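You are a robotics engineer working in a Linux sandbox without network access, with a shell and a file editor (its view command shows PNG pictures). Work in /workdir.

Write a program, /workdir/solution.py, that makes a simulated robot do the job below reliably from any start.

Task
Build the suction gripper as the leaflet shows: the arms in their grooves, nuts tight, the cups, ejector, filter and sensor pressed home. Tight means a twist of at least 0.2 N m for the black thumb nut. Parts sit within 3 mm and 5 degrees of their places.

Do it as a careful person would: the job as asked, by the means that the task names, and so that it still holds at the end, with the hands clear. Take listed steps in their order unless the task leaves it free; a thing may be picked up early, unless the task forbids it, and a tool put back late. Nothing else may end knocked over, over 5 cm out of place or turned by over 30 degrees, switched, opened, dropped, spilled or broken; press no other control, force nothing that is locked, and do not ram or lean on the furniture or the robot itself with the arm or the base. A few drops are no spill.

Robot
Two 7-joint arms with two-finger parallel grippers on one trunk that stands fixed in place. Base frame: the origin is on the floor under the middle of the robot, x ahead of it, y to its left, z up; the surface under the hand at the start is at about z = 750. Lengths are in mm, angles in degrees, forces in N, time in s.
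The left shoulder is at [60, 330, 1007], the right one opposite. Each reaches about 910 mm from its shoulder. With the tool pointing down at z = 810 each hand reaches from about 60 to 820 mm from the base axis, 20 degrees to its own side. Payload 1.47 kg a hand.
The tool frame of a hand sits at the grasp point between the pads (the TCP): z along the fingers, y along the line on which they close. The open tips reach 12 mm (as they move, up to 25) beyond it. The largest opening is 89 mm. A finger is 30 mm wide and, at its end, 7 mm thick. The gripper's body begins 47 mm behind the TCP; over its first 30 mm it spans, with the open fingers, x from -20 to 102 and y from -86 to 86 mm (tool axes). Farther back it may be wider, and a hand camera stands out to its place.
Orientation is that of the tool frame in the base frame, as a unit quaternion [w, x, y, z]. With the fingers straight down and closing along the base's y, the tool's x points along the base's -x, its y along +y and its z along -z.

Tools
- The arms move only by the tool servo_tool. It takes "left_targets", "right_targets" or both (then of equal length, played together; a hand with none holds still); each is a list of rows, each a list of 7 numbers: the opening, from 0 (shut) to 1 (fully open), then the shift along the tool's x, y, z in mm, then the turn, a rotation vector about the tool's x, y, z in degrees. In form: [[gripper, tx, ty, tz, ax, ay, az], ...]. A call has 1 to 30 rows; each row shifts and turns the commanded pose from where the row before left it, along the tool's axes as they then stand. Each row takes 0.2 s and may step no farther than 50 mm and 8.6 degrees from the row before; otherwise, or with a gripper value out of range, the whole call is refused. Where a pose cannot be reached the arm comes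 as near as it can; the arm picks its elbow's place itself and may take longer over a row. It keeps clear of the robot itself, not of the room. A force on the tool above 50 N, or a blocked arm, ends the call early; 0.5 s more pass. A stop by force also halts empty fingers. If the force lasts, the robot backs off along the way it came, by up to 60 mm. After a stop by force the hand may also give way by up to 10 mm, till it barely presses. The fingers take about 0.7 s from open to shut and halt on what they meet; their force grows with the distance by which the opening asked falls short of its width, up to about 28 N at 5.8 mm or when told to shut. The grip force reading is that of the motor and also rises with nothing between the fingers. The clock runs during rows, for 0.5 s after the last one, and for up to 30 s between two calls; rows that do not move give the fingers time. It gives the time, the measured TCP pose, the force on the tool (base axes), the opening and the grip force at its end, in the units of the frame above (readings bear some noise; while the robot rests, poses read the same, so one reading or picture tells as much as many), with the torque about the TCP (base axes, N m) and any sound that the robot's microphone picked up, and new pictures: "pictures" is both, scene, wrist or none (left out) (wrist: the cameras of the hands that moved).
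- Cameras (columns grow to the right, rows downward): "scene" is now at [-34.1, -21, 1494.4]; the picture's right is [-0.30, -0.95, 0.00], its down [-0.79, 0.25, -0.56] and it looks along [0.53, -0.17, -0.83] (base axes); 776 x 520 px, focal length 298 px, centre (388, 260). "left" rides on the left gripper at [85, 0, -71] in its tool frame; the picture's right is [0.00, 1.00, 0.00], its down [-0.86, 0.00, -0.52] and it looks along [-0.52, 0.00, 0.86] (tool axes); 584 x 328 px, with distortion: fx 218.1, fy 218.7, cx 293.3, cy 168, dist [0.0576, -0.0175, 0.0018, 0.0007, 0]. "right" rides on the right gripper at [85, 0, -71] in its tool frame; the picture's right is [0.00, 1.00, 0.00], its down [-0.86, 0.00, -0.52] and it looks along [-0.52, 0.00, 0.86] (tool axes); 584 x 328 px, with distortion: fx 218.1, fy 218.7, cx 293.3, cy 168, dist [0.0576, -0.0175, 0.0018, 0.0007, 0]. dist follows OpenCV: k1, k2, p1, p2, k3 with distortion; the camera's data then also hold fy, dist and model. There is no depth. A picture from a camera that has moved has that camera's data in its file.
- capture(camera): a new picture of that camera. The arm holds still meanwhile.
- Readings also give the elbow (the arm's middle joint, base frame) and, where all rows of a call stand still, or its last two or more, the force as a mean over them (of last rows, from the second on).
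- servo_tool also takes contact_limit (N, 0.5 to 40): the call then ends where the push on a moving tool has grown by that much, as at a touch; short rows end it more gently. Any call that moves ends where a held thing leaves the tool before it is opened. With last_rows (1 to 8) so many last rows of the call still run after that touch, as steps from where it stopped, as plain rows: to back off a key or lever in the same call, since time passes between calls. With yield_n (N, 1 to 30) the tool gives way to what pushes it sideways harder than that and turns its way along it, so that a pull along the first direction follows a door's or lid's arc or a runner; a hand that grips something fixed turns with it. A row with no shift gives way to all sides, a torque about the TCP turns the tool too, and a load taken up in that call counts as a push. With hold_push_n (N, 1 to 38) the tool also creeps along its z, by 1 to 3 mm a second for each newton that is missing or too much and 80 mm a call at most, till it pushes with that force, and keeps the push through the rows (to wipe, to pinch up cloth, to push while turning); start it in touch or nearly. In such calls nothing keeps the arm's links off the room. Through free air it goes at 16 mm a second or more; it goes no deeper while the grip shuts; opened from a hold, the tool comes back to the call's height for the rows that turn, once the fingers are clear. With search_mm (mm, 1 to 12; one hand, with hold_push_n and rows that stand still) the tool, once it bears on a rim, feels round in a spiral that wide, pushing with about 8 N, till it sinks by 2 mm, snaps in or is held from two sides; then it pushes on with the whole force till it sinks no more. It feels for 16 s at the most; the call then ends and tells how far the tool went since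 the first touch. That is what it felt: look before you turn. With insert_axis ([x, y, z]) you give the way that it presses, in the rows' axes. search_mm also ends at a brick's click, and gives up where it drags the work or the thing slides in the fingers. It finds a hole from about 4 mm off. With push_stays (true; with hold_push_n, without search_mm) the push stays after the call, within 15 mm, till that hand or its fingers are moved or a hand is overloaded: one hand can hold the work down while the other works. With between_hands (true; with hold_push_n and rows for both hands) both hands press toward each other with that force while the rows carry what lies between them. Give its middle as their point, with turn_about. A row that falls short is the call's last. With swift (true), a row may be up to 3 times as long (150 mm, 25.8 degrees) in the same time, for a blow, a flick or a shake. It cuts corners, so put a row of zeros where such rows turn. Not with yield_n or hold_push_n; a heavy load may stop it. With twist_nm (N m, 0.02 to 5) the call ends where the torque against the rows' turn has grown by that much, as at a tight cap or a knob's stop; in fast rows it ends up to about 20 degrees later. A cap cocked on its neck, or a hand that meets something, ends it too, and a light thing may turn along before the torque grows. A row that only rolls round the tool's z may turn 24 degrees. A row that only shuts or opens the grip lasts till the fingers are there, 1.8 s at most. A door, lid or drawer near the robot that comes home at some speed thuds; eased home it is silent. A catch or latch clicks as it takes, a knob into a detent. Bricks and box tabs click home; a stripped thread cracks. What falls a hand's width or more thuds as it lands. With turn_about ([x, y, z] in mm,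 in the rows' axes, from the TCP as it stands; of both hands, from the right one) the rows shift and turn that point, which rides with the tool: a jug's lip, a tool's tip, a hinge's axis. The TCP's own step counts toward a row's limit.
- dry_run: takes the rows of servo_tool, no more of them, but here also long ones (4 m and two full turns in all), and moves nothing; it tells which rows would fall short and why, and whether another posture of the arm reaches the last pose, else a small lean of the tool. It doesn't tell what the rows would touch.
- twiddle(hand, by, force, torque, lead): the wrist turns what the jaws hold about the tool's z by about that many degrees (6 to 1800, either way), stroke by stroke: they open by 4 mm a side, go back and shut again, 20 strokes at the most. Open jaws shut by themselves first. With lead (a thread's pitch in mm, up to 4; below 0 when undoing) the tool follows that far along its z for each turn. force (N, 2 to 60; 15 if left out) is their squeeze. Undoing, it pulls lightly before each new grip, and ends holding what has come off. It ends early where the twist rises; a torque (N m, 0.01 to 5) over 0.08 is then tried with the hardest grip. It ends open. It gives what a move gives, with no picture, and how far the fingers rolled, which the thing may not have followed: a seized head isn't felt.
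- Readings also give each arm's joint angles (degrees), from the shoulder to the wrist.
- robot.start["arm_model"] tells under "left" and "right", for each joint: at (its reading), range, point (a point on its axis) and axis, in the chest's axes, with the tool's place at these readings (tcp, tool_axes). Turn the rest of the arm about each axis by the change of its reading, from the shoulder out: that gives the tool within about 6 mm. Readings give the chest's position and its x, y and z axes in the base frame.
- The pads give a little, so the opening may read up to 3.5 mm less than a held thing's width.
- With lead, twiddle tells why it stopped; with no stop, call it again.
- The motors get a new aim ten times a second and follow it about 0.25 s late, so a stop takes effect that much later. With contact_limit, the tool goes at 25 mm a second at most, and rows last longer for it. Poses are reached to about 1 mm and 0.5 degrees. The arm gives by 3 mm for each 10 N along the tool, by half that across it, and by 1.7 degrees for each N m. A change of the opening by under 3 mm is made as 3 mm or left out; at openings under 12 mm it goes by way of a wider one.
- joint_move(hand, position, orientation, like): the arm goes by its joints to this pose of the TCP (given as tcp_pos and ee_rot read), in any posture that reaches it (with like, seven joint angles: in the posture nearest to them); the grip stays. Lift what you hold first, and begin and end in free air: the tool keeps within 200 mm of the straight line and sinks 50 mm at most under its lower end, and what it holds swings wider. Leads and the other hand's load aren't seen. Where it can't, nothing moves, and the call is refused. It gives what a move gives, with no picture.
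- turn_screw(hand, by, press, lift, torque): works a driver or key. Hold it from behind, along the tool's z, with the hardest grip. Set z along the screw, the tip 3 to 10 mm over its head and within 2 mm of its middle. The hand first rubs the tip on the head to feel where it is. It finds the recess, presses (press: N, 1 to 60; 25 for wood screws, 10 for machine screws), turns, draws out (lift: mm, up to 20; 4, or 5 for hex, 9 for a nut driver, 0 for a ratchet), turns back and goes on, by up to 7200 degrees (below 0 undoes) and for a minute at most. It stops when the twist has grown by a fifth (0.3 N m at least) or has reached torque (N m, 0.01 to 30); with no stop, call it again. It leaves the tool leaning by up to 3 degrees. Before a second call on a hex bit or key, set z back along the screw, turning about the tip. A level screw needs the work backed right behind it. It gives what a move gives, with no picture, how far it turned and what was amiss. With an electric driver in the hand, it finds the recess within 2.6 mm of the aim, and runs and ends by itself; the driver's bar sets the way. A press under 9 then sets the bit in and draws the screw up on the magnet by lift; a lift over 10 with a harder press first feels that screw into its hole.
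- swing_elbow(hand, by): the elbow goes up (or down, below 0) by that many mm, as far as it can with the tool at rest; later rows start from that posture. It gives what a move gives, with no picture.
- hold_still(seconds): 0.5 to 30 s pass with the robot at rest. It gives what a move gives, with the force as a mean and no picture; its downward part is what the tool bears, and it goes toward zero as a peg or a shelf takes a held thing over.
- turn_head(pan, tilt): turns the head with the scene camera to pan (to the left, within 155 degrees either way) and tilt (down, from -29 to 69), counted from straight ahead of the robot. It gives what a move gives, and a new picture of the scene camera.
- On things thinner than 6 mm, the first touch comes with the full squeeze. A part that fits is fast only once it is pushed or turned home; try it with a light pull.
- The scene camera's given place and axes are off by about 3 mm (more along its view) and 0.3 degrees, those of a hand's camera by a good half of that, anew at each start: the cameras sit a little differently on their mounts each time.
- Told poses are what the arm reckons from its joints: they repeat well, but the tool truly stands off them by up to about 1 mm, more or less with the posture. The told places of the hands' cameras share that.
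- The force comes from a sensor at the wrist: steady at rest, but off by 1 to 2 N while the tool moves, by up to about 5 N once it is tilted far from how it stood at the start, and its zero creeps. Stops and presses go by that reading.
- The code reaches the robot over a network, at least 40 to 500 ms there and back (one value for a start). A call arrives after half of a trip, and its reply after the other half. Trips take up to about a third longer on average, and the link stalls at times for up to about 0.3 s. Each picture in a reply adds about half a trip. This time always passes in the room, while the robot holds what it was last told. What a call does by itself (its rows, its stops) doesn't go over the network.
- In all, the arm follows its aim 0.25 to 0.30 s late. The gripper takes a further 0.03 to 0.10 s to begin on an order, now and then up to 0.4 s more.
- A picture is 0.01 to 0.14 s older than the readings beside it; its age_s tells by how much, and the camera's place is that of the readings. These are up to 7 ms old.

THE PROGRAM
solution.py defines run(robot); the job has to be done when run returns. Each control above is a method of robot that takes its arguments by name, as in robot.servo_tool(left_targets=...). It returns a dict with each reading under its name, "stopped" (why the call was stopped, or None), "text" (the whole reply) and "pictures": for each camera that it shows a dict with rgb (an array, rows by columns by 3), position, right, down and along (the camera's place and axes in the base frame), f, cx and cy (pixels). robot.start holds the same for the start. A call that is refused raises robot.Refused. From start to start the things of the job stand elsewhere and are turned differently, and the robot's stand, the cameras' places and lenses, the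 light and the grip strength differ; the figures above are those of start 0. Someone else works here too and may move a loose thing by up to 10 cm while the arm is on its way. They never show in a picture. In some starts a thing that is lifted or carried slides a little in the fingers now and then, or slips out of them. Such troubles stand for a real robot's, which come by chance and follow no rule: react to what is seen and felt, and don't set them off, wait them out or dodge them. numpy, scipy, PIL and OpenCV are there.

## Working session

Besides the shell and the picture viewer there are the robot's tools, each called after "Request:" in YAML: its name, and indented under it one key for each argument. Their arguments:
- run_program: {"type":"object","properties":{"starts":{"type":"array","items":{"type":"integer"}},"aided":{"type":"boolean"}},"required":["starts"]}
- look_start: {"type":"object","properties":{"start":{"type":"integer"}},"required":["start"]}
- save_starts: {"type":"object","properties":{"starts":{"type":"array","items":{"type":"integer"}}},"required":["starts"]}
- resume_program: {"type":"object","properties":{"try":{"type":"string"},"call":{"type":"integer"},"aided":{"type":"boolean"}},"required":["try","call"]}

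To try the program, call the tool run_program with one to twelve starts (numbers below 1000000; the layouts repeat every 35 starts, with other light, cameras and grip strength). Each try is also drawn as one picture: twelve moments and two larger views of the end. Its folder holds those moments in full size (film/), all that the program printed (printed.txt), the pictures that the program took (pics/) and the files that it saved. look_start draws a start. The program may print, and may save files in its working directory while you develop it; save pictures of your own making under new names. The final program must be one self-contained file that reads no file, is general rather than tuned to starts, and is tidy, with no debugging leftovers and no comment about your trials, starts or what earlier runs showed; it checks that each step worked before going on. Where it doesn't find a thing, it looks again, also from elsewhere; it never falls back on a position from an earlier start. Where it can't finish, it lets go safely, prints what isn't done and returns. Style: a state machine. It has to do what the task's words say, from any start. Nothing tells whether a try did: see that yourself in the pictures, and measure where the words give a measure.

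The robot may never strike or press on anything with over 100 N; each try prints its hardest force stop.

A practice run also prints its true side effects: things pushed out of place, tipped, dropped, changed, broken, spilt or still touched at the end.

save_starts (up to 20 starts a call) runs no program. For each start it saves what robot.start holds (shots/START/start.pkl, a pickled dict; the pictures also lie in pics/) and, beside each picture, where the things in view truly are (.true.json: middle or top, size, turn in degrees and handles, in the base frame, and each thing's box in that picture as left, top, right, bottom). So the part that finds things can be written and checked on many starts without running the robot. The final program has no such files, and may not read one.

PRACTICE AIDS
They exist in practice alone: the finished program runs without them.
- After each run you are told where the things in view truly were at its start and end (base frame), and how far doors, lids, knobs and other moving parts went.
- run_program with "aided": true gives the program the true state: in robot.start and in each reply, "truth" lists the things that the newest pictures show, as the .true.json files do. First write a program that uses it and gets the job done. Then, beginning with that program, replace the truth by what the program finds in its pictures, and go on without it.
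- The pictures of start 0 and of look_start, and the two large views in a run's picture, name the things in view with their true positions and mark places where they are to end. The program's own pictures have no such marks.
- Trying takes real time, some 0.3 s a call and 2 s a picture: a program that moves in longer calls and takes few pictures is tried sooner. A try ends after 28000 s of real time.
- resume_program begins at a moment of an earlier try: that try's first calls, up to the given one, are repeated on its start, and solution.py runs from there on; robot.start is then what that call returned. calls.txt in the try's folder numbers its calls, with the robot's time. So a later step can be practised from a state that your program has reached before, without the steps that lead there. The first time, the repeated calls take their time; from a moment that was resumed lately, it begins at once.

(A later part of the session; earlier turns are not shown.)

```bash
cd /workdir; python tmp/show.py "'020_start708',[113,115,116,117],zoom=1,size=0,cols=2,plain=True"; cat src/e_world.py
```

```text
# ---------------------------------------------------------------- the world as it is known

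class Relief:
    """The heights of things over the table, in square cells."""
    CELL, CORNER, SHAPE = 2.0, vec(100, -1000), (520, 1000)

    def __init__(self, heights):
        self.heights = heights

    @classmethod
    def level(cls, height):
        return cls(np.full(cls.SHAPE, height, np.float32))

    def cells(self, points):
        rows, columns = (np.clip(((points[..., i] - self.CORNER[i]) / self.CELL).astype(np.int32), 0, self.SHAPE[i] - 1)
                         for i in (0, 1))
        return rows * self.SHAPE[1] + columns

    def plus(self, things):
        heights = self.heights.copy()
        for solid, pose in things:
            points = pose(solid.skin(1.4))
            np.maximum.at(heights.ravel(), self.cells(points), points[:, 2].astype(np.float32))
        return Relief(heights)

    def widened(self, by):
        size = 2 * round(abs(by) / self.CELL) + 1
        shape = cv2.getStructuringElement(cv2.MORPH_ELLIPSE if size < 22 else cv2.MORPH_RECT, (size, size))
        return Relief((cv2.dilate if by > 0 else cv2.erode)(self.heights, shape))

    def gaps(self, points):
        """How far each point is above the relief."""
        return points[..., 2] - self.heights.ravel()[self.cells(points)]


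@dataclass
class Vault:
    """A relief with room under overhangs. Their undersides are kept as the heights of their mirror image."""
    ground: Relief
    tops: Relief
    undersides: Relief
    MIRROR = Pose(np.diag([1, 1, -1]))

    @classmethod
    def over(cls, ground, overhangs):
        mirror_image = [(solid, cls.MIRROR @ pose) for solid, pose in overhangs]
        return cls(ground, Relief.level(0).plus(overhangs), Relief.level(-9999).plus(mirror_image))

    def plus(self, things):
        return Vault(self.ground.plus(things), self.tops, self.undersides)

    def widened(self, by):
        return Vault(self.ground.widened(by), self.tops.widened(by), self.undersides.widened(by))

    def gaps(self, points):
        under = self.undersides.gaps(points * (1, 1, -1)) - 2
        return np.minimum(self.ground.gaps(points), np.maximum(self.tops.gaps(points), under))


class Chart:
    """What several views show on level planes, in the cells of a frame, and where shapes fit it."""
    CELL = 4.0

    def __init__(self, patches, frame, xs, ys):
        self.patches, self.frame, self.corner = patches, frame, vec(xs[0], ys[0])
        xs, ys = np.arange(*xs, self.CELL), np.arange(*ys, self.CELL)
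        self.points = grid(xs, ys, [0]).reshape(len(xs), len(ys), 3)

    def layer(self, height, image_of):
        total, weight = np.zeros(self.points.shape[:2]), np.full(self.points.shape[:2], 0.15)
        for patch in self.patches:
            pixels, depths = patch.view.project(self.frame(self.points + height * Z))
            seen = patch.view.frames(pixels) & (depths > 20) & (patch.look_up(patch.nearest, pixels) > depths - 25)
            worth = seen * (300 / np.maximum(depths, 200)) ** 2
            total += worth * patch.view.sample(image_of(patch), (pixels - patch.low) / patch.step)
            weight += worth
        return (total / weight).astype(np.float32)

    def evidence(self, height, material, beside=()):
        """The evidence for a material; what looks like one of those beside it counts a little, too."""
        return self.layer(height, lambda patch: np.max(
            [patch.evidence(material), *[np.minimum(patch.evidence(other), 1) for other in beside]], 0))

    def places(self, shapes, yaws, apart=20, stance=Pose()):
        """Yields (score, pose) for the best places of a figure, the best first. shapes pairs layers with the
        rectangles (x0, x1, y0, y1, weight) that should lie on them; stance is how it stands over the plane."""
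        best, turned = np.full(self.points.shape[:2], -np.inf), np.zeros(self.points.shape[:2])
        half = max(np.hypot(np.abs(box[:2]).max(), np.abs(box[2:4]).max()) for _, boxes in shapes for box in boxes)
        line = np.arange(-(half // self.CELL), half // self.CELL + 1) * self.CELL
        for yaw in yaws:
            x, y, _ = (grid(line, line, [0]) @ spin(2, yaw)).T
            score = 0
            for layer, boxes in shapes:
                masks = [(x >= x0) & (x <= x1) & (y >= y0) & (y <= y1) for x0, x1, y0, y1, _ in boxes]
                kernel = sum(mask * box[4] / max(mask.sum(), 1) for mask, box in zip(masks, boxes))
                score = score + cv2.filter2D(layer, -1, kernel.reshape(len(line), -1), borderType=cv2.BORDER_CONSTANT)
            turned[score > best] = yaw
            best = np.maximum(best, score)
        while True:
            cell = np.unravel_index(best.argmax(), best.shape)
            yield best[cell], self.frame @ Pose(spin(2, turned[cell]), self.points[cell]) @ stance
            best[norm(self.points - self.points[cell]) < apart] = -np.inf

    def proposals(self, kind, fallen):
        """Yields (score, pose) for the places where a part may be, the best first. One that has fallen may also
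        lie on other things, or lean on them."""
        stances = [(12, 0), (47, 0), (82, 0)][:3 if fallen else 1]
        half, streams = kind.solid.high[0], []
        if kind.is_arm and fallen:
            stances += [(12 + half * np.sin(np.radians(pitch)), pitch) for pitch in (14, 28, 42, 56)]
        for height, pitch in stances:
            stance = Pose(spin(1, pitch), height * Z)
            if not kind.is_arm:
                layer = self.evidence(height - 2, kind.colour, set(kind.solid.material))
                streams.append(self.places([(layer, [(-7, 7, -7, 7, 1)])], [0], 20, stance))
                continue
            ends, shapes = stance(np.linspace(-half, half, 5 if pitch else 2)[:, None] * X), []
            for (x0, _, z0), (x1, _, z1) in itertools.pairwise(ends):
                layer = np.max([self.evidence((z0 + z1) / 2 + off, kind.colour) for off in (-8, 5)], 0)
                strips = (-7, 7, 1), (18, 26, -0.15), (-26, -18, -0.15)
                shapes.append((layer / (len(ends) - 1), [(x0, x1, *strip) for strip in strips]))
            streams.append(self.places(shapes, np.arange(0, 360, 6) if pitch else np.arange(0, 180, 4), 25, stance))
        return heapq.merge(*streams, key=lambda pair: -pair[0])


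@dataclass(eq=False)
class Part:
    """A part whose place is known, with the views that have shown it there."""
    kind: Kind
    pose: Pose
    views: list = field(default_factory=list)
    slot: object = None
    stays_free: bool = False    # whether it is known to stay within reach as the gripper grows
    put_aside: bool = False

    @property
    def middle(self):
        return self.pose(self.kind.solid.middle)

    @property
    def thing(self):
        return self.kind.solid, self.pose


@dataclass(eq=False)
class Slot:
    """A place for a part on the body, or on the arm in another slot."""
    name: str
    kind: Kind
    seat: Pose
    entry: float            # how far above its seat the part first meets the stud, nipple or port
    slack: float            # how far above its seat it comes to rest unless it is pressed or turned
    snaps: bool = False     # whether it is a push fit
    carrier: object = None
    part: Part = None
    place: Pose = None      # where the part was seen, in the body's frame
    tried: bool = False     # whether a part has been brought to it
    fast: bool = False      # whether the part has been felt or heard to be home
    done: bool = False


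def leaflet_slots():
    """The slots in the order in which the leaflet fills them."""
    sides = ('left', 'right', 'middle')
    arms = [Slot(f'{side} arm', kind, Pose(pos=(0, y, 67)), 27, 0)
            for side, kind, y in zip(sides, (LONG_ARM, LONG_ARM, SHORT_ARM), STUDS)]
    nuts = [Slot(f'{side} nut', NUT, Pose(pos=(0, y, 81)), 13, 5.3) for side, y in zip(sides, STUDS)]
    cups = [Slot(f'{end} cup of the {arm.name}', kind, Pose(pos=(sign * arm.kind.reach, 0, 35.7)), 9.3, 7.5, True, arm)
            for arm, kind in zip(arms, (BLUE_CUP, BLUE_CUP, ORANGE_CUP)) for end, sign in (('far', 1), ('near', -1))]
    fittings = [Slot(kind.name, kind, Pose(pos=(*port, 67.4)), 10, 4.4, True) for kind, port in zip(FITTINGS, PORTS)]
    return arms + nuts + cups + fittings


def tumbled(kind, guesses):
    """Poses from rows of the part's middle, yaw, pitch and roll."""
    rot = spin(2, guesses[..., 3]) @ spin(1, guesses[..., 4]) @ spin(0, guesses[..., 5])
    return Pose(rot, guesses[..., :3] - rot @ kind.solid.middle)


def guess_of(kind, pose):
    middle = pose(kind.solid.middle)
    if kind.is_arm:
        return np.r_[middle, Rotation.from_matrix(np.array(pose.rot)).as_euler('ZYX', degrees=True)]
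    return np.r_[middle, bearing(pose.axis), angle(pose.axis, Z), 0]


def at_rest(kind, guesses):
    """The guesses, each turned to the nearest way in which the part can lie on a level surface."""
    free, level = (5, 4) if kind.is_arm else (4, 5)
    rests = np.r_[kind.rests, np.negative(kind.rests)]
    guesses = guesses.copy()
    guesses[:, free] = rests[abs(guesses[:, free, None] - rests).argmin(1)]
    guesses[:, level] = 0
    return guesses


def bulk_of(kind):
    """The middle of what has the part's own colour."""
    bounds = kind.solid.bounds[kind.solid.material == kind.colour]
    return np.average(bounds.mean(2), 0, np.ptp(bounds, axis=2).prod(1))


def all_ways(kind, place):
    """Guesses for the ways in which a part may lie with its bulk at a place."""
    if kind.is_arm:
        yaw, pitch, _ = guess_of(kind, place)[3:]
        ways = grid([yaw], [pitch], (0, 0, 0, 20, -20, 40, -40, 55, -55, 90, -90, 90, -90))
    else:
        ways = np.r_[grid([0, 90, 180], [0, 180], [0]), grid(np.arange(0, 360, 60), [30], [0]),
                     grid(np.arange(0, 360, 24), [rest for rest in kind.rests if 0 < rest < 180], [0])]
    guesses = np.c_[np.tile(place.pos, (len(ways), 1)), ways]
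    guesses[:, :3] += tumbled(kind, guesses).rot @ (kind.solid.middle - bulk_of(kind))
    return guesses


def evolve(scores_of, guesses, scale, rounds, tidy=None):
    """The best row that is bred from the guesses. Each round keeps some rows and gives each a brood, shifted and
    turned at random by so much."""
    random = np.random.default_rng(0)
    best, scores = guesses, np.zeros(len(guesses))
    for keep, brood, shift, twist in rounds:
        best = best[np.argsort(-scores, kind='stable')[:keep]]
        rows = np.repeat(best, brood, 0)
        child = np.arange(len(rows)) % brood > 0
        noise = random.normal(size=rows.shape) * (random.random(rows.shape) < 0.65)
        rows += noise * scale * np.repeat((shift, twist), 3) * child[:, None]
        if tidy:
            tidy(rows, child[:, None] & (random.random((len(rows), 2)) < (0.45, 0.65)))
        scores = scores_of(rows).reshape(len(best), brood)
        best, scores = rows.reshape(len(best), brood, 6)[np.arange(len(best)), scores.argmax(1)], scores.max(1)
    return best[scores.argmax()]


def quality_of(witnesses, pose):
    """The mean evidence for a pose: about 2 where a part is there, under 0.5 where it isn't."""
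    evidence, area = np.sum([witness.judge(pose) for witness in witnesses], 0)
    return evidence / max(area, 150)


class World:
    """Where the board, the body and the parts are, as the pictures have shown."""
    WIDE = ((48, 7, 5.0, 10), (16, 18, 4.0, 10), (9, 26, 2.8, 7), (5, 40, 2.0, 5), (3, 50, 1.3, 3.5),
            (2, 60, 0.8, 2.2), (1, 80, 0.5, 1.4), (1, 80, 0.3, 1.0))
    CLOSE = ((6, 40, 2.0, 5), (6, 30, 1.3, 3.5), (4, 30, 1.0, 2.5), *WIDE[5:])
    NARROW = ((999, 1, 0, 0), (12, 16, 3, 3), (6, 24, 2, 2), (3, 36, 1.2, 1.2), (2, 40, 0.7, 0.7),
              (1, 60, 0.4, 0.4), (1, 60, 0.2, 0.2))
    SHADES = 0.5, 1.0       # by how much the log brightness of a part may sink under the hand
    WORK_AREA = (-420, 270), (-540, 540)
    BRINK = 245.0                       # nearer to the robot than this, the table's edge mimics parts
    OUTLINED = 0.45                     # the share of its edges that shows a part to be there
    THERE, STILL_THERE = 0.6, 0.3       # the qualities that show a part somewhere, and where it is expected

    def __init__(self):
        self.board = self.body = self.leaflet = self.floor = self.cloths = None
        self.bench = self.firm_bench = Relief.level(TABLE_TOP + 130)
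        self.body_lost = False
        self.parts, self.slots = [], leaflet_slots()
        self.given_up = []      # parts that a close look hasn't borne out, or that couldn't be got at
        self.sockets = [Slot('socket', None, Pose(pos=(-90, y, 3)), 9, 0) for y in SOCKETS]

    def seat(self, slot):
        if slot in self.sockets:
            return self.board @ slot.seat
        if slot.carrier:
            return self.body @ (slot.carrier.place if slot.carrier.part else slot.carrier.seat) @ slot.seat
        return self.body @ slot.seat

    def mounted(self):
        return [slot for slot in self.slots if slot.part]

    def loose(self, kind=None):
        return [part for part in self.parts if part.slot not in self.slots and kind in (None, part.kind)]

    def missing(self, kind):
        return kind.count - sum(part.kind is kind for part in self.parts)

    def put(self, part, pose, slot=None):
        """Notes that a part is at this pose now, in a slot or in none."""
        if part.slot and part.slot is not slot:
            part.slot.part, part.slot.fast, part.slot.done = None, False, False
        part.pose, part.slot = pose, slot
        if slot:
            slot.part, slot.place = part, self.body.inverse() @ pose

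    def forget(self, part):
        self.put(part, part.pose)
        self.parts.remove(part)

    def move_body(self, pose):
        self.body = pose
        for slot in self.mounted():
            slot.part.pose = pose @ slot.place

    def things(self, without=()):
        """The known things as (solid, pose); without names parts, or the solids of the board or the body."""
        fixed = [(SURROUNDINGS, self.board), (KIT_BOARD, self.board), (LEAFLET, self.leaflet), (BODY, self.body)]
        return ([thing for thing in fixed if thing[1] is not None and thing[0] not in without]
                + [part.thing for part in self.parts if part not in without])

    def relief(self, without=(), firm=False):
        return (self.firm_bench if firm else self.bench).plus(self.things([SURROUNDINGS, KIT_BOARD, LEAFLET, *without]))

    def overhangs(self):
        """The things that parts can lie under."""
        return [(BEAM, self.body)] + [slot.part.thing for slot in self.mounted()]

    def vault(self, without, firm):
        ground = self.relief([*without, BODY, *(slot.part for slot in self.mounted())], firm)
        return Vault.over(ground.plus([(FOOT, self.body)]), self.overhangs())

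    @staticmethod
    def bareness(patch):
        """1 where the table's blue shows, -1 elsewhere."""
        return np.clip((patch.features[2] - patch.features[1] - 0.2) * 10, -1, 1)
< truncated lines 316-334 >
...      chart = Chart(patches, self.board, (130, 330), (-400, 400))
        foot = [(0, 16, -205, 205, -3), (-16, 0, -205, 205, 3), (0, 16, 215, 240, 1), (0, 16, -240, -215, 1),
                (0, 16, 180, 205, -1), (0, 16, -205, -180, -1)]
        _, pose = next(chart.places([(chart.layer(-BOARD_THICKNESS, self.bareness), foot)], np.arange(-10, 11)))
        fit = Fit([(LEAFLET, LEAFLET_LEAN)], pose.shifted(-BOARD_THICKNESS * Z), (4, 4, 0.01, 0.01, 0.01, 1), patches)
        self.leaflet = fit.solved().pose @ LEAFLET_LEAN

    def body_fit(self, views, shift, twist):
        arms = [slot for slot in self.mounted() if slot.kind.is_arm]
        rest = self.things([BODY] + [slot.part for slot in arms])
        level = Pose(self.board.rot @ spin(2, bearing(self.board.rot.T @ self.body.rot[:, 0])),
                     vec(*self.body.pos[:2], self.board.pos[2]))
        return Fit([(BODY, Pose())] + [(slot.kind.solid, slot.place) for slot in arms], level,
                   (shift, shift, 0.6, 0.1, 0.1, twist), [Patch(view, rest, step=2) for view in views])

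    def follow_body(self, views):
        """Corrects the body's pose, if the views show it near there."""
        fit = self.body_fit(views, 2, 0.7).solved((7, 5, 3, 2, 2))
        if fit.support > 0.4:
            self.move_body(fit.pose)
        return fit.support > 0.4

    def follow_board(self, views):
        patches = [Patch(view, self.things([KIT_BOARD]), step=2) for view in views]
        self.board = Fit([(KIT_BOARD, Pose())], self.board, (1.2, 1.2, 0.3, 0.02, 0.02, 0.05), patches).solved().pose

    def follow_arm(self, slot, views):
        """Corrects how a mounted arm lies in its groove."""
        patches = [Patch(view, self.things([slot.part]), step=2) for view in views]
        fit = Fit([(slot.kind.solid, Pose())], slot.part.pose, (0.4, 0.4, 0.2, 0.2, 0.15, 1), patches).solved()
        if fit.support > 0.4:
            self.put(slot.part, fit.pose, slot)

    def follow_part(self, slot, views):
        """Corrects the pose of the part in a slot; tells whether the views show it there."""
        part, seat = slot.part, self.seat(slot)
        self.put(part, seat, slot)
        heights = np.unique([0, slot.slack, slot.entry / 2, slot.entry])
        if slot.kind.is_arm:
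            guesses, spread = grid([0], [0], np.r_[heights, 5], [0], (0, -5, 5), (0, -5, 5)), vec(0.6, 0.6, 1, 1, 1, 2)
        else:
            guesses, spread = grid([0], [0], heights, (0, -10, 10), (0, -10, 10), [0]), vec(0.5, 0.5, 3, 3, 3, 0.01)
        pose, quality = self.trace(part, views, Fit([(slot.kind.solid, Pose())], seat, spread), guesses)
        self.put(part, pose, slot)
        return quality + 4 * max(self.outlined(part, views).support - 0.35, 0) > self.STILL_THERE

    def find_seated(self, slot, views):
        """Looks whether a part that has gone missing sits in this slot."""
        self.parts.append(Part(slot.kind, self.seat(slot)))
        self.put(self.parts[-1], self.seat(slot), slot)
        if not self.follow_part(slot, views) or self.astray(slot):
            self.forget(slot.part)

    def misfit(self, slot):
        """How far the part in a slot is shifted and turned from its seat."""
        off = self.seat(slot).inverse() @ slot.part.pose
        return off.pos, norm(turn_of(off.rot)) if slot.kind.is_arm else angle(off.axis, Z)

    def sits_well(self, slot, most_shift, most_turn):
        shift, turned_by = self.misfit(slot)
        return norm(shift) < most_shift and turned_by < most_turn

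    def astray(self, slot):
        """Whether the part lies so that it can't be on its stud or nipple, or in its port."""
        shift, turned_by = self.misfit(slot)
        return norm(across(shift, Z)) > 3 or turned_by > 14

    def find_body(self, views):
        """Looks for the body all over the board."""
        rest = self.things([BODY] + [slot.part for slot in self.mounted()])
        chart = Chart([Patch(view, rest, step=2) for view in views], self.board, (-300, 260), (-350, 350))
        shapes = [(chart.evidence(67, SILVER), [(-16, 16, -130, 130, 2)]),
                  (chart.evidence(12, PLATE), [(30, 62, -86, 86, 1), (-50, -30, -86, 86, 1)]),
                  (chart.evidence(67, BLOCK), [(22, 40, 44, 68, 0.5), (-40, -22, 44, 68, 0.5)])]
        before = self.body
        self.move_body(next(chart.places(shapes, np.arange(-45, 46, 3)))[1])
        fit = self.body_fit(views, 5, 2).solved((5, 4, 3, 2))
        self.move_body(fit.pose if fit.support > 0.4 else before)
        return fit.support > 0.4

    def map_bench(self, views):
        """Finds the board, the body and the leaflet exactly, and how the cameras truly sit on the hands."""
        if not self.find_board(views):
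            return False
        for view in views + views:
            view.balance(self.things())
        rest = self.things([KIT_BOARD])
        board = Fit([(KIT_BOARD, Pose())], self.board, (5, 5, 0.4, 0.03, 0.03, 1.5),
                    [Patch(view, rest, step=2) for view in views])
        self.board = board.solved((8, 6, 4, 3)).pose
        if not self.find_body(views):
            return False
        body = self.body_fit(views, 5, 2)
        cameras, jaw_fits = {}, []
        for hand in dict.fromkeys(view.hand for view in views):
            cameras[hand] = Fit([], CAMERA_MOUNT, (1.2, 1.2, 2.2, 0.2, 0.2, 0.2))
            patches = [Patch(view, self.things(), step=2, jaws_hide=False) for view in views if view.hand is hand]
            jaw_fits.append(Fit([(fingers(patches[0].view.width), Pose())], Pose(), (0.2, 0.1, 0.2, 0.01, 0.01, 0.01),
                                patches[:3], carried=True))
        fit_edges([board, body, *jaw_fits], (8, 6, 4, 3, 2, 2), cameras)
        self.board, self.body = board.pose, body.pose
        self.find_leaflet(views)
        self.lay_out()
        return board.support > 0.35 and body.support > 0.35

    def lay_out(self):
        """Works out the heights of what parts lie on, of all that stands still, and of that without cloth fringes."""
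        table = Relief.level(self.board.pos[2] - BOARD_THICKNESS)
        self.floor = table.plus([(Solid([PANEL, *RESTS]), self.board)])
        self.cloths = table.plus([(Solid(SURROUNDINGS.boxes[1:], SURROUNDINGS.cones), self.board)])
        self.bench, self.firm_bench = (relief.plus([(KIT_BOARD, self.board), (LEAFLET, self.leaflet)])
                                       for relief in (self.cloths, self.cloths.widened(-18)))
        Solid.skin.cache_clear()

    def best_views(self, views, point, count):
        """The views that show a point largest and with least in its way."""
        worth = []
        for view in views:
            pixels, depths = view.project(point + grid((-9, 9), (-9, 9), (0, 9)))
            seen = view.frames(pixels, 3) & (depths > 40)
            for solid, pose in (jaws(round(view.width)), view.tool), (BODY, self.body):
                seen &= solid.cast(pose, view.camera.pos, view.rays(pixels))[0] > depths - 15
            worth.append(seen.mean() ** 2 / depths.mean() ** 2 if seen.mean() > 0.4 else 0)
        return [views[i] for i in np.argsort(worth)[::-1][:count] if worth[i]]

    def witnesses(self, kind, poses, margin, views, part=None, shades=()):
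        around, things = poses(kind.solid.hull(margin)).reshape(-1, 3), self.things([part])
        return [Witness(view, things, kind.solid, around, 2200 if kind.is_arm else 1100, shades) for view in views]

    def settle(self, kind, guesses, views, part=None, rounds=WIDE):
        """The pose near the guesses at which a loose part best accounts for the views, and its quality."""
        witnesses = self.witnesses(kind, tumbled(kind, guesses), 2 * rounds[0][2] + 2, views, part)
        underside = kind.solid.skin(5)
        floors = self.floor.plus([(Solid(BODY.boxes[:1]), self.body)]), self.relief([part])

        def gaps_of(rows):
            """How far the part is over the floor or, if that is nearer, over the tops of other things."""
            points = tumbled(kind, rows)(underside)
            low, high = (floor.gaps(points).min(-1) for floor in floors)
            return np.where(abs(high) < low - 8, high, low)

        def tidy(rows, chosen):
            rested, dropped = chosen.T
            rows[rested] = at_rest(kind, rows[rested])
            rows[dropped, 2] -= gaps_of(rows[dropped])

        def scores_of(rows):
            total = sum(witness.judge(tumbled(kind, rows))[0] for witness in witnesses)
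            askew = np.minimum(norm(at_rest(kind, rows) - rows) / 5, 1) ** 2
            gaps = gaps_of(rows)
            buried = np.maximum(-gaps - 1, 0) + np.maximum(-self.bench.gaps(rows[:, :3]), 0)
            return total - abs(total) * (0.03 * askew + 0.02 * np.log1p((gaps / 1.5) ** 2) + 0.02 * buried)

        scale = vec(1, 1, 0.7, 0.25, 0.2, 1.5) if kind.is_arm else vec(1, 1, 0.7, 1.3, 0.8, 0)
        pose = tumbled(kind, evolve(scores_of, guesses, scale, rounds, tidy))
        return pose, quality_of(witnesses, pose)

    def trace(self, part, views, fit, guesses):
        """Follows a part that is held or mounted by the moves of a fit, not far beyond the guesses for them, and
        only if the edges bear that out. Gives its pose and the pose's quality."""
        things = self.things([part])
        low, high = guesses.min(0) - 2 * fit.spread, guesses.max(0) + 2 * fit.spread
        witnesses = self.witnesses(part.kind, fit.pose_after(guesses), 5, views, part, self.SHADES)
        area = sum(witness.judge(fit.pose)[1] for witness in witnesses)

        def scores_of(rows):
            total = sum(witness.judge(fit.pose_after(rows))[0] for witness in witnesses)
            return total - 0.05 * area * np.log1p((rows / fit.spread) ** 2).sum(-1)

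        row = evolve(scores_of, guesses, np.minimum(fit.spread, (1, 1, 1, 2, 2, 2)), self.NARROW,
                     lambda rows, _: np.clip(rows, low, high, out=rows))
        around = fit.pose_after(np.array([0 * row, row]))(part.kind.solid.hull(8)).reshape(-1, 3)
        fit.patches = [Patch(view, things, around) for view in views]
        moved = copy.copy(fit)
        moved.moved, moved.spread = row, np.maximum(fit.spread, abs(row) / 2)
        if moved.solved((2.5, 2, 2)).support > fit.solved((2.5, 2, 2)).support + 0.02 * norm(row / fit.spread) - 0.04:
            fit = moved
        return fit.pose, quality_of(witnesses, fit.pose)

    def outlined(self, part, views):
        """The fit of a part to the edges alone, which also show where it glares or mirrors."""
        patches = [Patch(view, self.things([part]), part.pose(part.kind.solid.hull(8))) for view in views]
        fit = Fit([(part.kind.solid, Pose())], part.pose, (1, 1, 0.3, 1, 1, 1), patches, Pose(pos=part.middle))
        return fit.solved()

    def stands_out(self, part, views, least):
        """Whether a part has a vivid colour or this share of its edges shows: cloth and shadows mimic the others."""
        return part.kind.colour in (BLUE, ORANGE, RED, GREEN) or self.outlined(part, views).support > least

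    def is_borne(self, kind, pose, relief, most):
        """Whether a part would be on the table, with the relief close under it; an arm, under both its halves."""
        skin, middle = kind.solid.skin(5), pose(kind.solid.middle)
        gaps = relief.gaps(pose(skin))
        halves = (skin[:, 0] > 0, skin[:, 0] < 0) if kind.is_arm else (...,)
        on_table = middle[0] > self.BRINK and self.bench.gaps(middle) > -12
        return on_table and all(gaps[half].min() < most for half in halves)

    def refresh(self, part, view):
        """Corrects a loose part's pose from a close view, if that shows it near there."""
        kind = part.kind
        bulk = Pose(part.pose.rot, part.pose(bulk_of(kind)))
        known = np.tile(guess_of(kind, part.pose), (6, 1))
        pose, quality = self.settle(kind, np.r_[known, all_ways(kind, bulk)], [view], part)
        if quality < self.THERE:
            fit = self.outlined(part, [view])
            if fit.support > self.OUTLINED:
                self.put(part, fit.pose, part.slot)
            return fit.support > self.OUTLINED
        stayed = norm(pose(bulk_of(kind)) - bulk.pos) < 6
        part.views = [view] + (part.views[:3] if stayed else [])
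        end_for_end = pose @ Pose().turned(spin(1, 180), bulk_of(kind))
        rivals = [guess_of(kind, rival) for rival in (pose, end_for_end, part.pose if stayed else pose)]
        pose, _ = self.settle(kind, np.array(2 * rivals), part.views, part, self.CLOSE)
        self.put(part, pose, part.slot if norm(pose.pos - part.pose.pos) < 6 else None)
        return self.stands_out(part, [view], 0.27)

    def weed(self, views):
        """Forgets the loose parts that the views show not to be at their places."""
        for part in self.loose():
            chosen = self.best_views(views, part.middle, 2)
            if (chosen and quality_of(self.witnesses(part.kind, part.pose, 2, chosen, part), part.pose) < -0.5
                    and self.outlined(part, chosen).support < self.OUTLINED):
                self.forget(part)

    def detect(self, views, fallen=False, leniency=0):
        """Looks in the views for the parts whose places aren't known. What has led the hand astray before counts
        for less, till leniency makes up for that."""
        chart = Chart([Patch(view, self.things(), step=2) for view in views], self.board, *self.WORK_AREA)
        for kind in filter(self.missing, KINDS):
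            relief = self.cloths.plus(self.things([SURROUNDINGS, LEAFLET])).widened(8)
            found, budget = [], self.missing(kind) + 14 + 10 * (fallen + leniency)
            for score, place in chart.proposals(kind, fallen):
                if score < (0.1 if self.missing(kind) > 0 else 0.6) or not budget:
                    break
                taken = [norm(part.pose(part.kind.solid.skin(5)) - place.pos).min() for part in self.parts]
                borne = self.is_borne(kind, place @ Pose(pos=-kind.solid.middle), relief, 20)
                chosen = borne and min(taken, default=99) > 9 and self.best_views(views, place.pos, 4)
                if not chosen:
                    continue
                budget -= 1
                pose, quality = self.settle(kind, all_ways(kind, place), chosen)
                part = Part(kind, pose, chosen)
                doubts = sum(other.kind is kind and norm(other.middle - part.middle) < 25 for other in self.given_up)
                quality -= 0.5 * max(doubts - leniency, 0)
                if (quality > self.THERE and self.is_borne(kind, pose, relief, 16)
                        and self.stands_out(part, chosen, 0.5 - 0.04 * leniency)):
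                    found.append((quality, part))
                    self.parts.append(part)
            for _, part in sorted(found, key=lambda pair: pair[0])[:max(0, -self.missing(kind))]:
                self.parts.remove(part)
```

View /workdir/tmp/o.png

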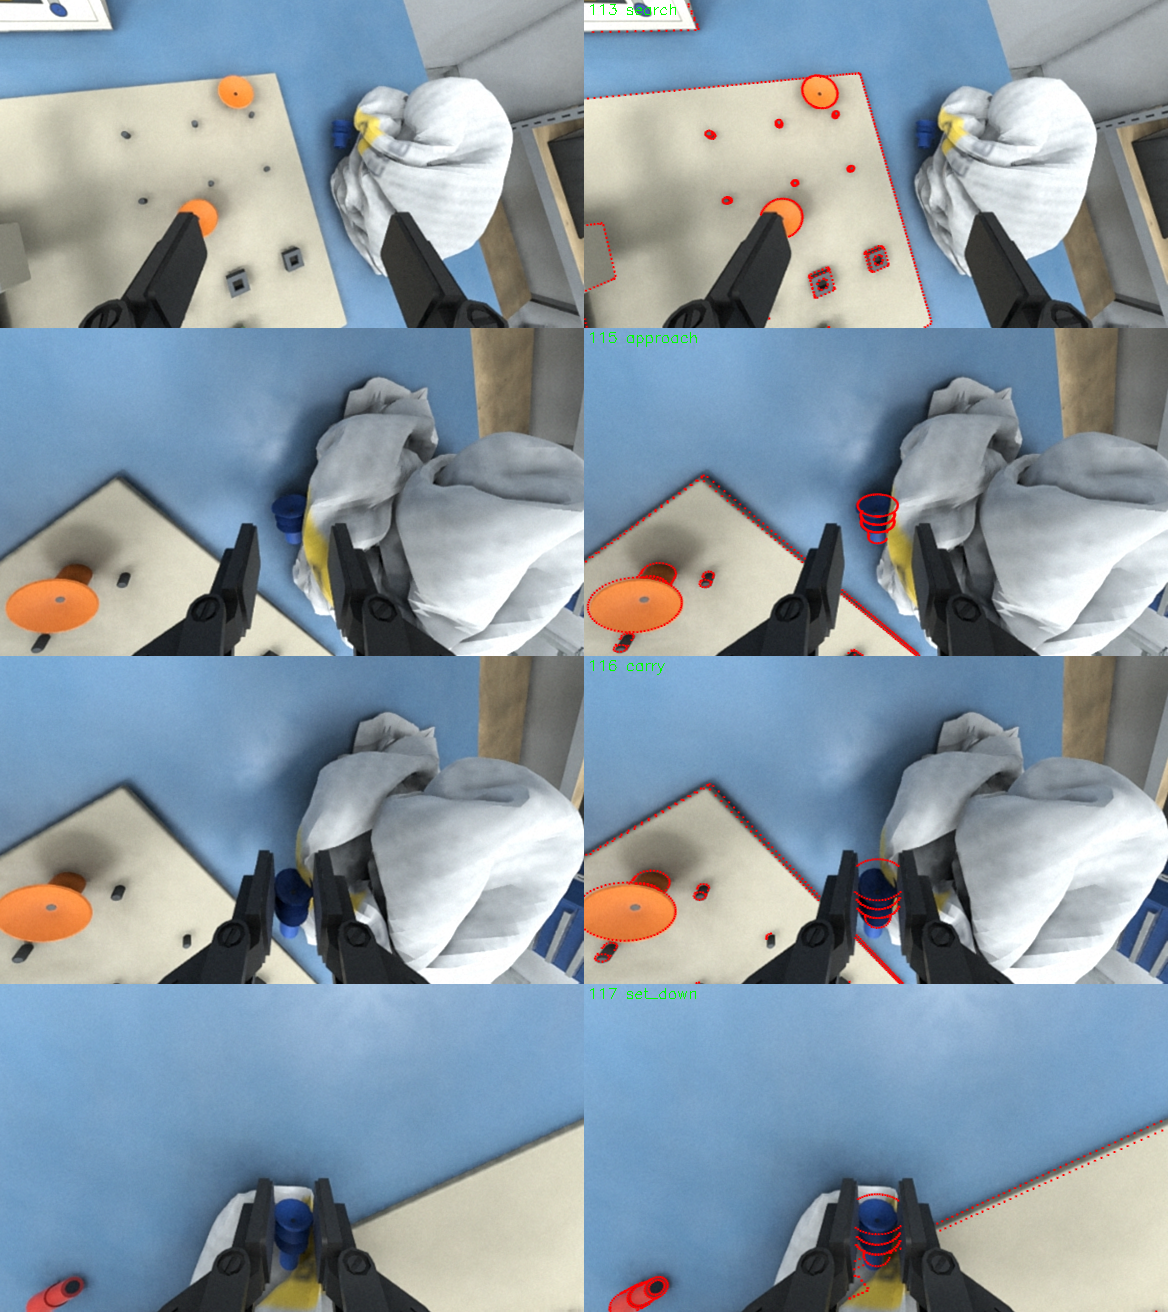

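```bash
cd /workdir; ls runs | grep -c start; ls runs | grep start | cut -c1-3 | sort | uniq -c | tr '\n' ' '; echo; grep -H "pick " runs/0*/log.txt | grep -E "open (37|43|34|27|25|29|31) " | sed -e 's/  */ /g' | cut -c1-200 | awk -F: '{c[$1]++; if (c[$1]<=3) print}' | tail -60
```

```text
95
      1 002       1 004       1 005       4 006       1 007       2 008       6 009       4 010       6 011       2 012       8 013      12 014       6 015       4 016      12 017      12 018       1 019      12 020 
runs/017_start25/log.txt: pick long arm [633.4 319.3 783.1] -> left arm stages 2: left c26.8 lean 29 alpha 15 roll -26 open 27 at [652.7 316. 795.7] (0.2s)
runs/017_start25/log.txt: pick long arm [633.4 318.9 782.9] -> left arm stages 2: left c24.1 lean 30 alpha 15 roll -26 open 31 at [642. 321.3 795.6] (0.2s)
runs/017_start29/log.txt: pick long arm [705.4 125.6 788.9] -> right arm stages 2: right c26.7 lean 30 alpha 30 roll 0 open 27 at [669.4 125.6 798. ] (2.5s)
runs/017_start29/log.txt: pick long arm [705.2 125.9 788.7] -> right arm stages 2: right c23.8 lean 30 alpha 30 roll 0 open 27 at [669.2 126. 797.7] (0.2s)
runs/017_start29/log.txt: pick filter [ 519.2 -255.4 768.9] -> filter stages 2: right c30.5 lean 60 alpha 30 roll -6 open 29 at [ 537.8 -270.1 789.3] (4.1s)
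runs/017_start31/log.txt: pick ejector [ 573.1 -280.1 767. ] -> ejector stages 3: right c38.7 lean 1 alpha 90 roll 0 open 29 at [ 565.5 -281.4 788.1] (6.3s)
runs/017_start31/log.txt: pick ejector [ 573.6 -280.1 766.8] -> ejector stages 3: right c36.5 lean 0 alpha 90 roll 0 open 29 at [ 565.7 -281.5 787.8] (0.2s)
runs/017_start31/log.txt: pick long arm [590.5 274. 772.3] -> left arm stages 3: left c39.9 lean 21 alpha 30 roll -0 open 27 at [512.3 282.3 798.1] (4.7s)
runs/017_start33/log.txt: pick ejector [ 545.6 -145.9 767.6] -> ejector stages 3: right c43.6 lean 0 alpha 90 roll 0 open 25 at [ 546.4 -144.2 788.6] (6.0s)
runs/017_start33/log.txt: pick ejector [ 545.8 -146.6 767.7] -> ejector stages 3: right c44.6 lean 30 alpha 120 roll -6 open 29 at [ 543.9 -144.8 791.5] (0.2s)
runs/017_start33/log.txt: pick ejector [ 545.8 -146.8 767.7] -> ejector stages 3: right c43.1 lean 31 alpha 120 roll -6 open 29 at [ 543.8 -145.3 791.5] (0.2s)
runs/017_start67/log.txt: pick long arm [728.4 48.2 781.1] -> left arm stages 1: left c15.4 lean 15 alpha 15 roll -0 open 31 at [746.7 50.2 795.4] (0.2s)
runs/017_start67/log.txt: pick long arm [727.9 48.2 780.5] -> left arm stages 1: left c15.5 lean 15 alpha 15 roll 0 open 31 at [747.1 50.4 791.7] (0.1s)
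runs/017_start7/log.txt: pick long arm [669.4 299.3 781.8] -> left arm stages 1: left c14.4 lean 1 alpha 0 roll 1 open 27 at [669.4 299.4 790.8] (0.3s)
runs/017_start7/log.txt: pick long arm [669.1 298.5 782.2] -> left arm stages 1: left c12.0 lean 1 alpha 0 roll 1 open 27 at [669. 298.6 791.2] (0.2s)
runs/017_start7/log.txt: pick long arm [710.8 131. 789.4] -> right arm stages 2: left c27.2 lean 15 alpha 15 roll 0 open 27 at [681.3 126.1 797.8] (2.2s)
runs/018_start39/log.txt: pick long arm [656.2 199.7 789.1] -> left arm stages 1: left c11.3 lean 0 alpha 0 roll 0 open 31 at [656.2 199.7 801.1] (0.3s)
runs/018_start39/log.txt: pick long arm [655.9 199.7 789.1] -> left arm stages 1: left c8.4 lean 0 alpha 0 roll 0 open 31 at [655.9 199.7 801.1] (0.2s)
runs/018_start39/log.txt: pick long arm [548.5 56.7 783.5] -> right arm stages 2: right c29.7 lean 30 alpha 15 roll 26 open 31 at [516.5 59.2 796. ] (2.7s)
runs/018_start40/log.txt: pick blue cup [753.6 18.7 774.3] -> far cup of the left arm stages 3: right c41.4 lean 30 alpha 30 roll 0 open 37 at [752.5 -1.6 802.5] (0.2s)
runs/018_start44/log.txt: pick short arm [651.3 263.3 774. ] -> middle arm stages 2: left c22.9 lean 15 alpha 15 roll 0 open 27 at [644.8 263.3 788.1] (2.4s)
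runs/018_start44/log.txt: pick short arm [651.3 263.8 773.6] -> middle arm stages 2: left c21.0 lean 15 alpha 15 roll 0 open 27 at [644.8 263.8 787.8] (0.2s)
runs/018_start44/log.txt: pick ejector [ 709. -351.2 767.5] -> ejector stages 3: right c42.5 lean 1 alpha 90 roll 0 open 29 at [ 706.9 -350.4 788.5] (7.0s)
runs/018_start51/log.txt: pick ejector [ 801.2 -315.5 759.1] -> ejector stages 3: right c43.6 lean 16 alpha 75 roll 6 open 29 at [ 799.1 -317.7 783.4] (0.1s)
runs/018_start81/log.txt: pick long arm [634.5 272.2 774.7] -> left arm stages 3: left c38.8 lean 14 alpha 30 roll -1 open 27 at [555.9 278.5 800. ] (6.1s)
runs/018_start81/log.txt: pick long arm [635.8 272.8 773.9] -> left arm stages 3: left c36.1 lean 19 alpha 30 roll 1 open 27 at [557.8 280.3 800.7] (0.1s)
runs/018_start93/log.txt: pick ejector [552.5 -32.4 767.8] -> ejector stages 3: right c38.6 lean 46 alpha 45 roll -6 open 29 at [543.4 -21.4 791.7] (6.8s)
runs/018_start93/log.txt: pick ejector [552.1 -32.4 767.7] -> ejector stages 3: right c36.3 lean 45 alpha 45 roll -6 open 29 at [543.2 -21.4 791.6] (0.2s)
runs/018_start93/log.txt: pick long arm [655.4 127.1 790.9] -> right arm stages 2: right c23.0 lean 15 alpha 15 roll 0 open 27 at [624.7 127.1 802.2] (2.3s)
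runs/019_start24/log.txt: pick blue cup [738.8 -20. 773.3] -> far cup of the left arm stages 3: DUCKS left c39.6 lean 60 alpha 60 roll 0 open 37 at [737.1 -2.7 792.1] (5.7s)
runs/020_start701/log.txt: pick ejector [ 578. -311.4 767.1] -> ejector stages 3: right c58.6 lean 20 alpha 75 roll 13 open 25 at [ 584.3 -310.1 790.6] (6.1s)
runs/020_start701/log.txt: pick orange cup [ 577.7 -504.9 762.4] -> near cup of the middle arm stages 3: right c38.4 lean 22 alpha 90 roll 0 open 43 at [ 577.7 -506.8 785.8] (4.6s)
runs/020_start701/log.txt: pick orange cup [ 577.2 -504.8 762. ] -> near cup of the middle arm stages 3: right c35.9 lean 22 alpha 90 roll 0 open 43 at [ 577.1 -506.8 785.4] (0.1s)
runs/020_start706/log.txt: pick long arm [705.9 25.5 788.5] -> right arm stages 2: right c26.1 lean 15 alpha 15 roll 0 open 27 at [674.4 25.6 802.6] (2.0s)
runs/020_start706/log.txt: pick long arm [705.9 25.5 788.4] -> right arm stages 2: right c23.3 lean 15 alpha 15 roll 0 open 27 at [674.4 25.5 802.6] (0.1s)
runs/020_start706/log.txt: pick sensor [ 432.7 -389.5 761.3] -> sensor stages 2: right c28.7 lean 60 alpha 30 roll 0 open 31 at [ 439.8 -417.8 781.7] (0.2s)
runs/020_start707/log.txt: pick long arm [669.6 298.5 781.6] -> left arm stages 1: left c14.6 lean 0 alpha 0 roll 0 open 27 at [669.6 298.5 790.6] (0.3s)
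runs/020_start707/log.txt: pick long arm [668.9 298.3 781.3] -> left arm stages 1: left c12.1 lean 0 alpha 0 roll 0 open 27 at [668.9 298.3 790.3] (0.1s)
runs/020_start707/log.txt: pick ejector [ 589.3 -277. 767.6] -> ejector stages 2: left c33.0 lean 60 alpha 30 roll -6 open 25 at [ 574. -274.6 789.6] (2.7s)
runs/020_start708/log.txt: pick long arm [655.1 77.9 789.5] -> right arm stages 2: right c21.4 lean 15 alpha 15 roll 1 open 27 at [648.6 78.1 803.6] (2.1s)
runs/020_start708/log.txt: pick long arm [655.4 77.6 789.4] -> right arm stages 2: right c19.7 lean 15 alpha 15 roll 0 open 27 at [624.6 77.5 800.5] (0.2s)
runs/020_start708/log.txt: pick long arm [655.7 77.6 789.7] -> right arm stages 2: right c19.3 lean 15 alpha 15 roll 0 open 27 at [649.2 77.6 803.8] (0.2s)
runs/020_start710/log.txt: pick long arm [722.6 296.6 781.2] -> left arm stages 1: left c14.8 lean 15 alpha 15 roll 0 open 31 at [716.2 295.9 795.4] (0.3s)
runs/020_start710/log.txt: pick long arm [722.5 296.5 780.8] -> left arm stages 1: left c12.1 lean 15 alpha 15 roll 0 open 31 at [716.1 295.8 795. ] (0.1s)
runs/020_start710/log.txt: pick short arm [693.3 223.2 782.6] -> middle arm stages 2: left c24.3 lean 31 alpha 0 roll 31 open 31 at [668. 218.7 793. ] (2.6s)
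runs/020_start713/log.txt: pick long arm [655.2 126.2 788.9] -> right arm stages 2: right c22.3 lean 15 alpha 15 roll 0 open 27 at [624.5 126.3 800.2] (1.9s)
runs/020_start713/log.txt: pick long arm [655.5 126.1 789.1] -> right arm stages 2: right c19.6 lean 15 alpha 15 roll 0 open 27 at [624.8 126.2 800.3] (0.1s)
runs/020_start717/log.txt: pick long arm [542.2 16.3 781.1] -> left arm stages 1: right c10.3 lean 0 alpha 0 roll 0 open 31 at [542.2 16.3 790.1] (0.3s)
runs/020_start717/log.txt: pick long arm [542.2 16.1 781.2] -> left arm stages 1: right c7.9 lean 0 alpha 0 roll 0 open 31 at [542.2 16.1 790.2] (0.1s)
runs/020_start720/log.txt: pick ejector [ 594.3 -185. 767.3] -> ejector stages 3: right c41.6 lean 1 alpha 90 roll 0 open 29 at [ 592.3 -192.5 788.4] (5.3s)
runs/020_start720/log.txt: pick ejector [ 594.1 -185.5 767.2] -> ejector stages 3: right c39.1 lean 0 alpha 90 roll 0 open 29 at [ 592.2 -193.3 788.3] (0.2s)
runs/020_start720/log.txt: pick long arm [768.4 247.5 780.8] -> left arm stages 1: left c14.8 lean 15 alpha 15 roll 0 open 31 at [761.9 247.4 794.9] (0.3s)
runs/020_start722/log.txt: pick long arm [655.6 25.5 789.5] -> right arm stages 1: right c20.4 lean 0 alpha 0 roll 0 open 27 at [655.6 25.5 801.5] (0.3s)
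runs/020_start722/log.txt: pick long arm [655.8 25.4 789.4] -> right arm stages 2: right c23.2 lean 15 alpha 15 roll 0 open 27 at [624.3 25.4 803.6] (1.9s)
runs/020_start722/log.txt: pick long arm [655.8 25.4 789.4] -> right arm stages 2: right c22.7 lean 15 alpha 15 roll 0 open 27 at [624.3 25.4 803.6] (0.2s)
runs/020_start726/log.txt: pick ejector [ 655.9 -239.3 767. ] -> ejector stages 3: right c48.0 lean 14 alpha 105 roll 0 open 25 at [ 663.6 -242.5 788.4] (5.4s)
runs/020_start726/log.txt: pick ejector [ 655.8 -239.3 766.7] -> ejector stages 3: right c45.3 lean 15 alpha 105 roll 0 open 25 at [ 659. -240.6 788.3] (0.2s)
runs/020_start726/log.txt: pick long arm [655. 126. 788.3] -> right arm stages 2: right c24.7 lean 15 alpha 15 roll 0 open 27 at [623.6 126.1 802.4] (2.0s)
runs/020_start727/log.txt: pick long arm [655.1 75.4 789.3] -> right arm stages 2: right c27.1 lean 15 alpha 15 roll 0 open 27 at [623.6 75.3 803.4] (2.1s)
runs/020_start727/log.txt: pick long arm [655. 75.5 789.3] -> right arm stages 2: right c24.1 lean 15 alpha 15 roll 0 open 27 at [623.5 75.5 803.4] (0.2s)
```

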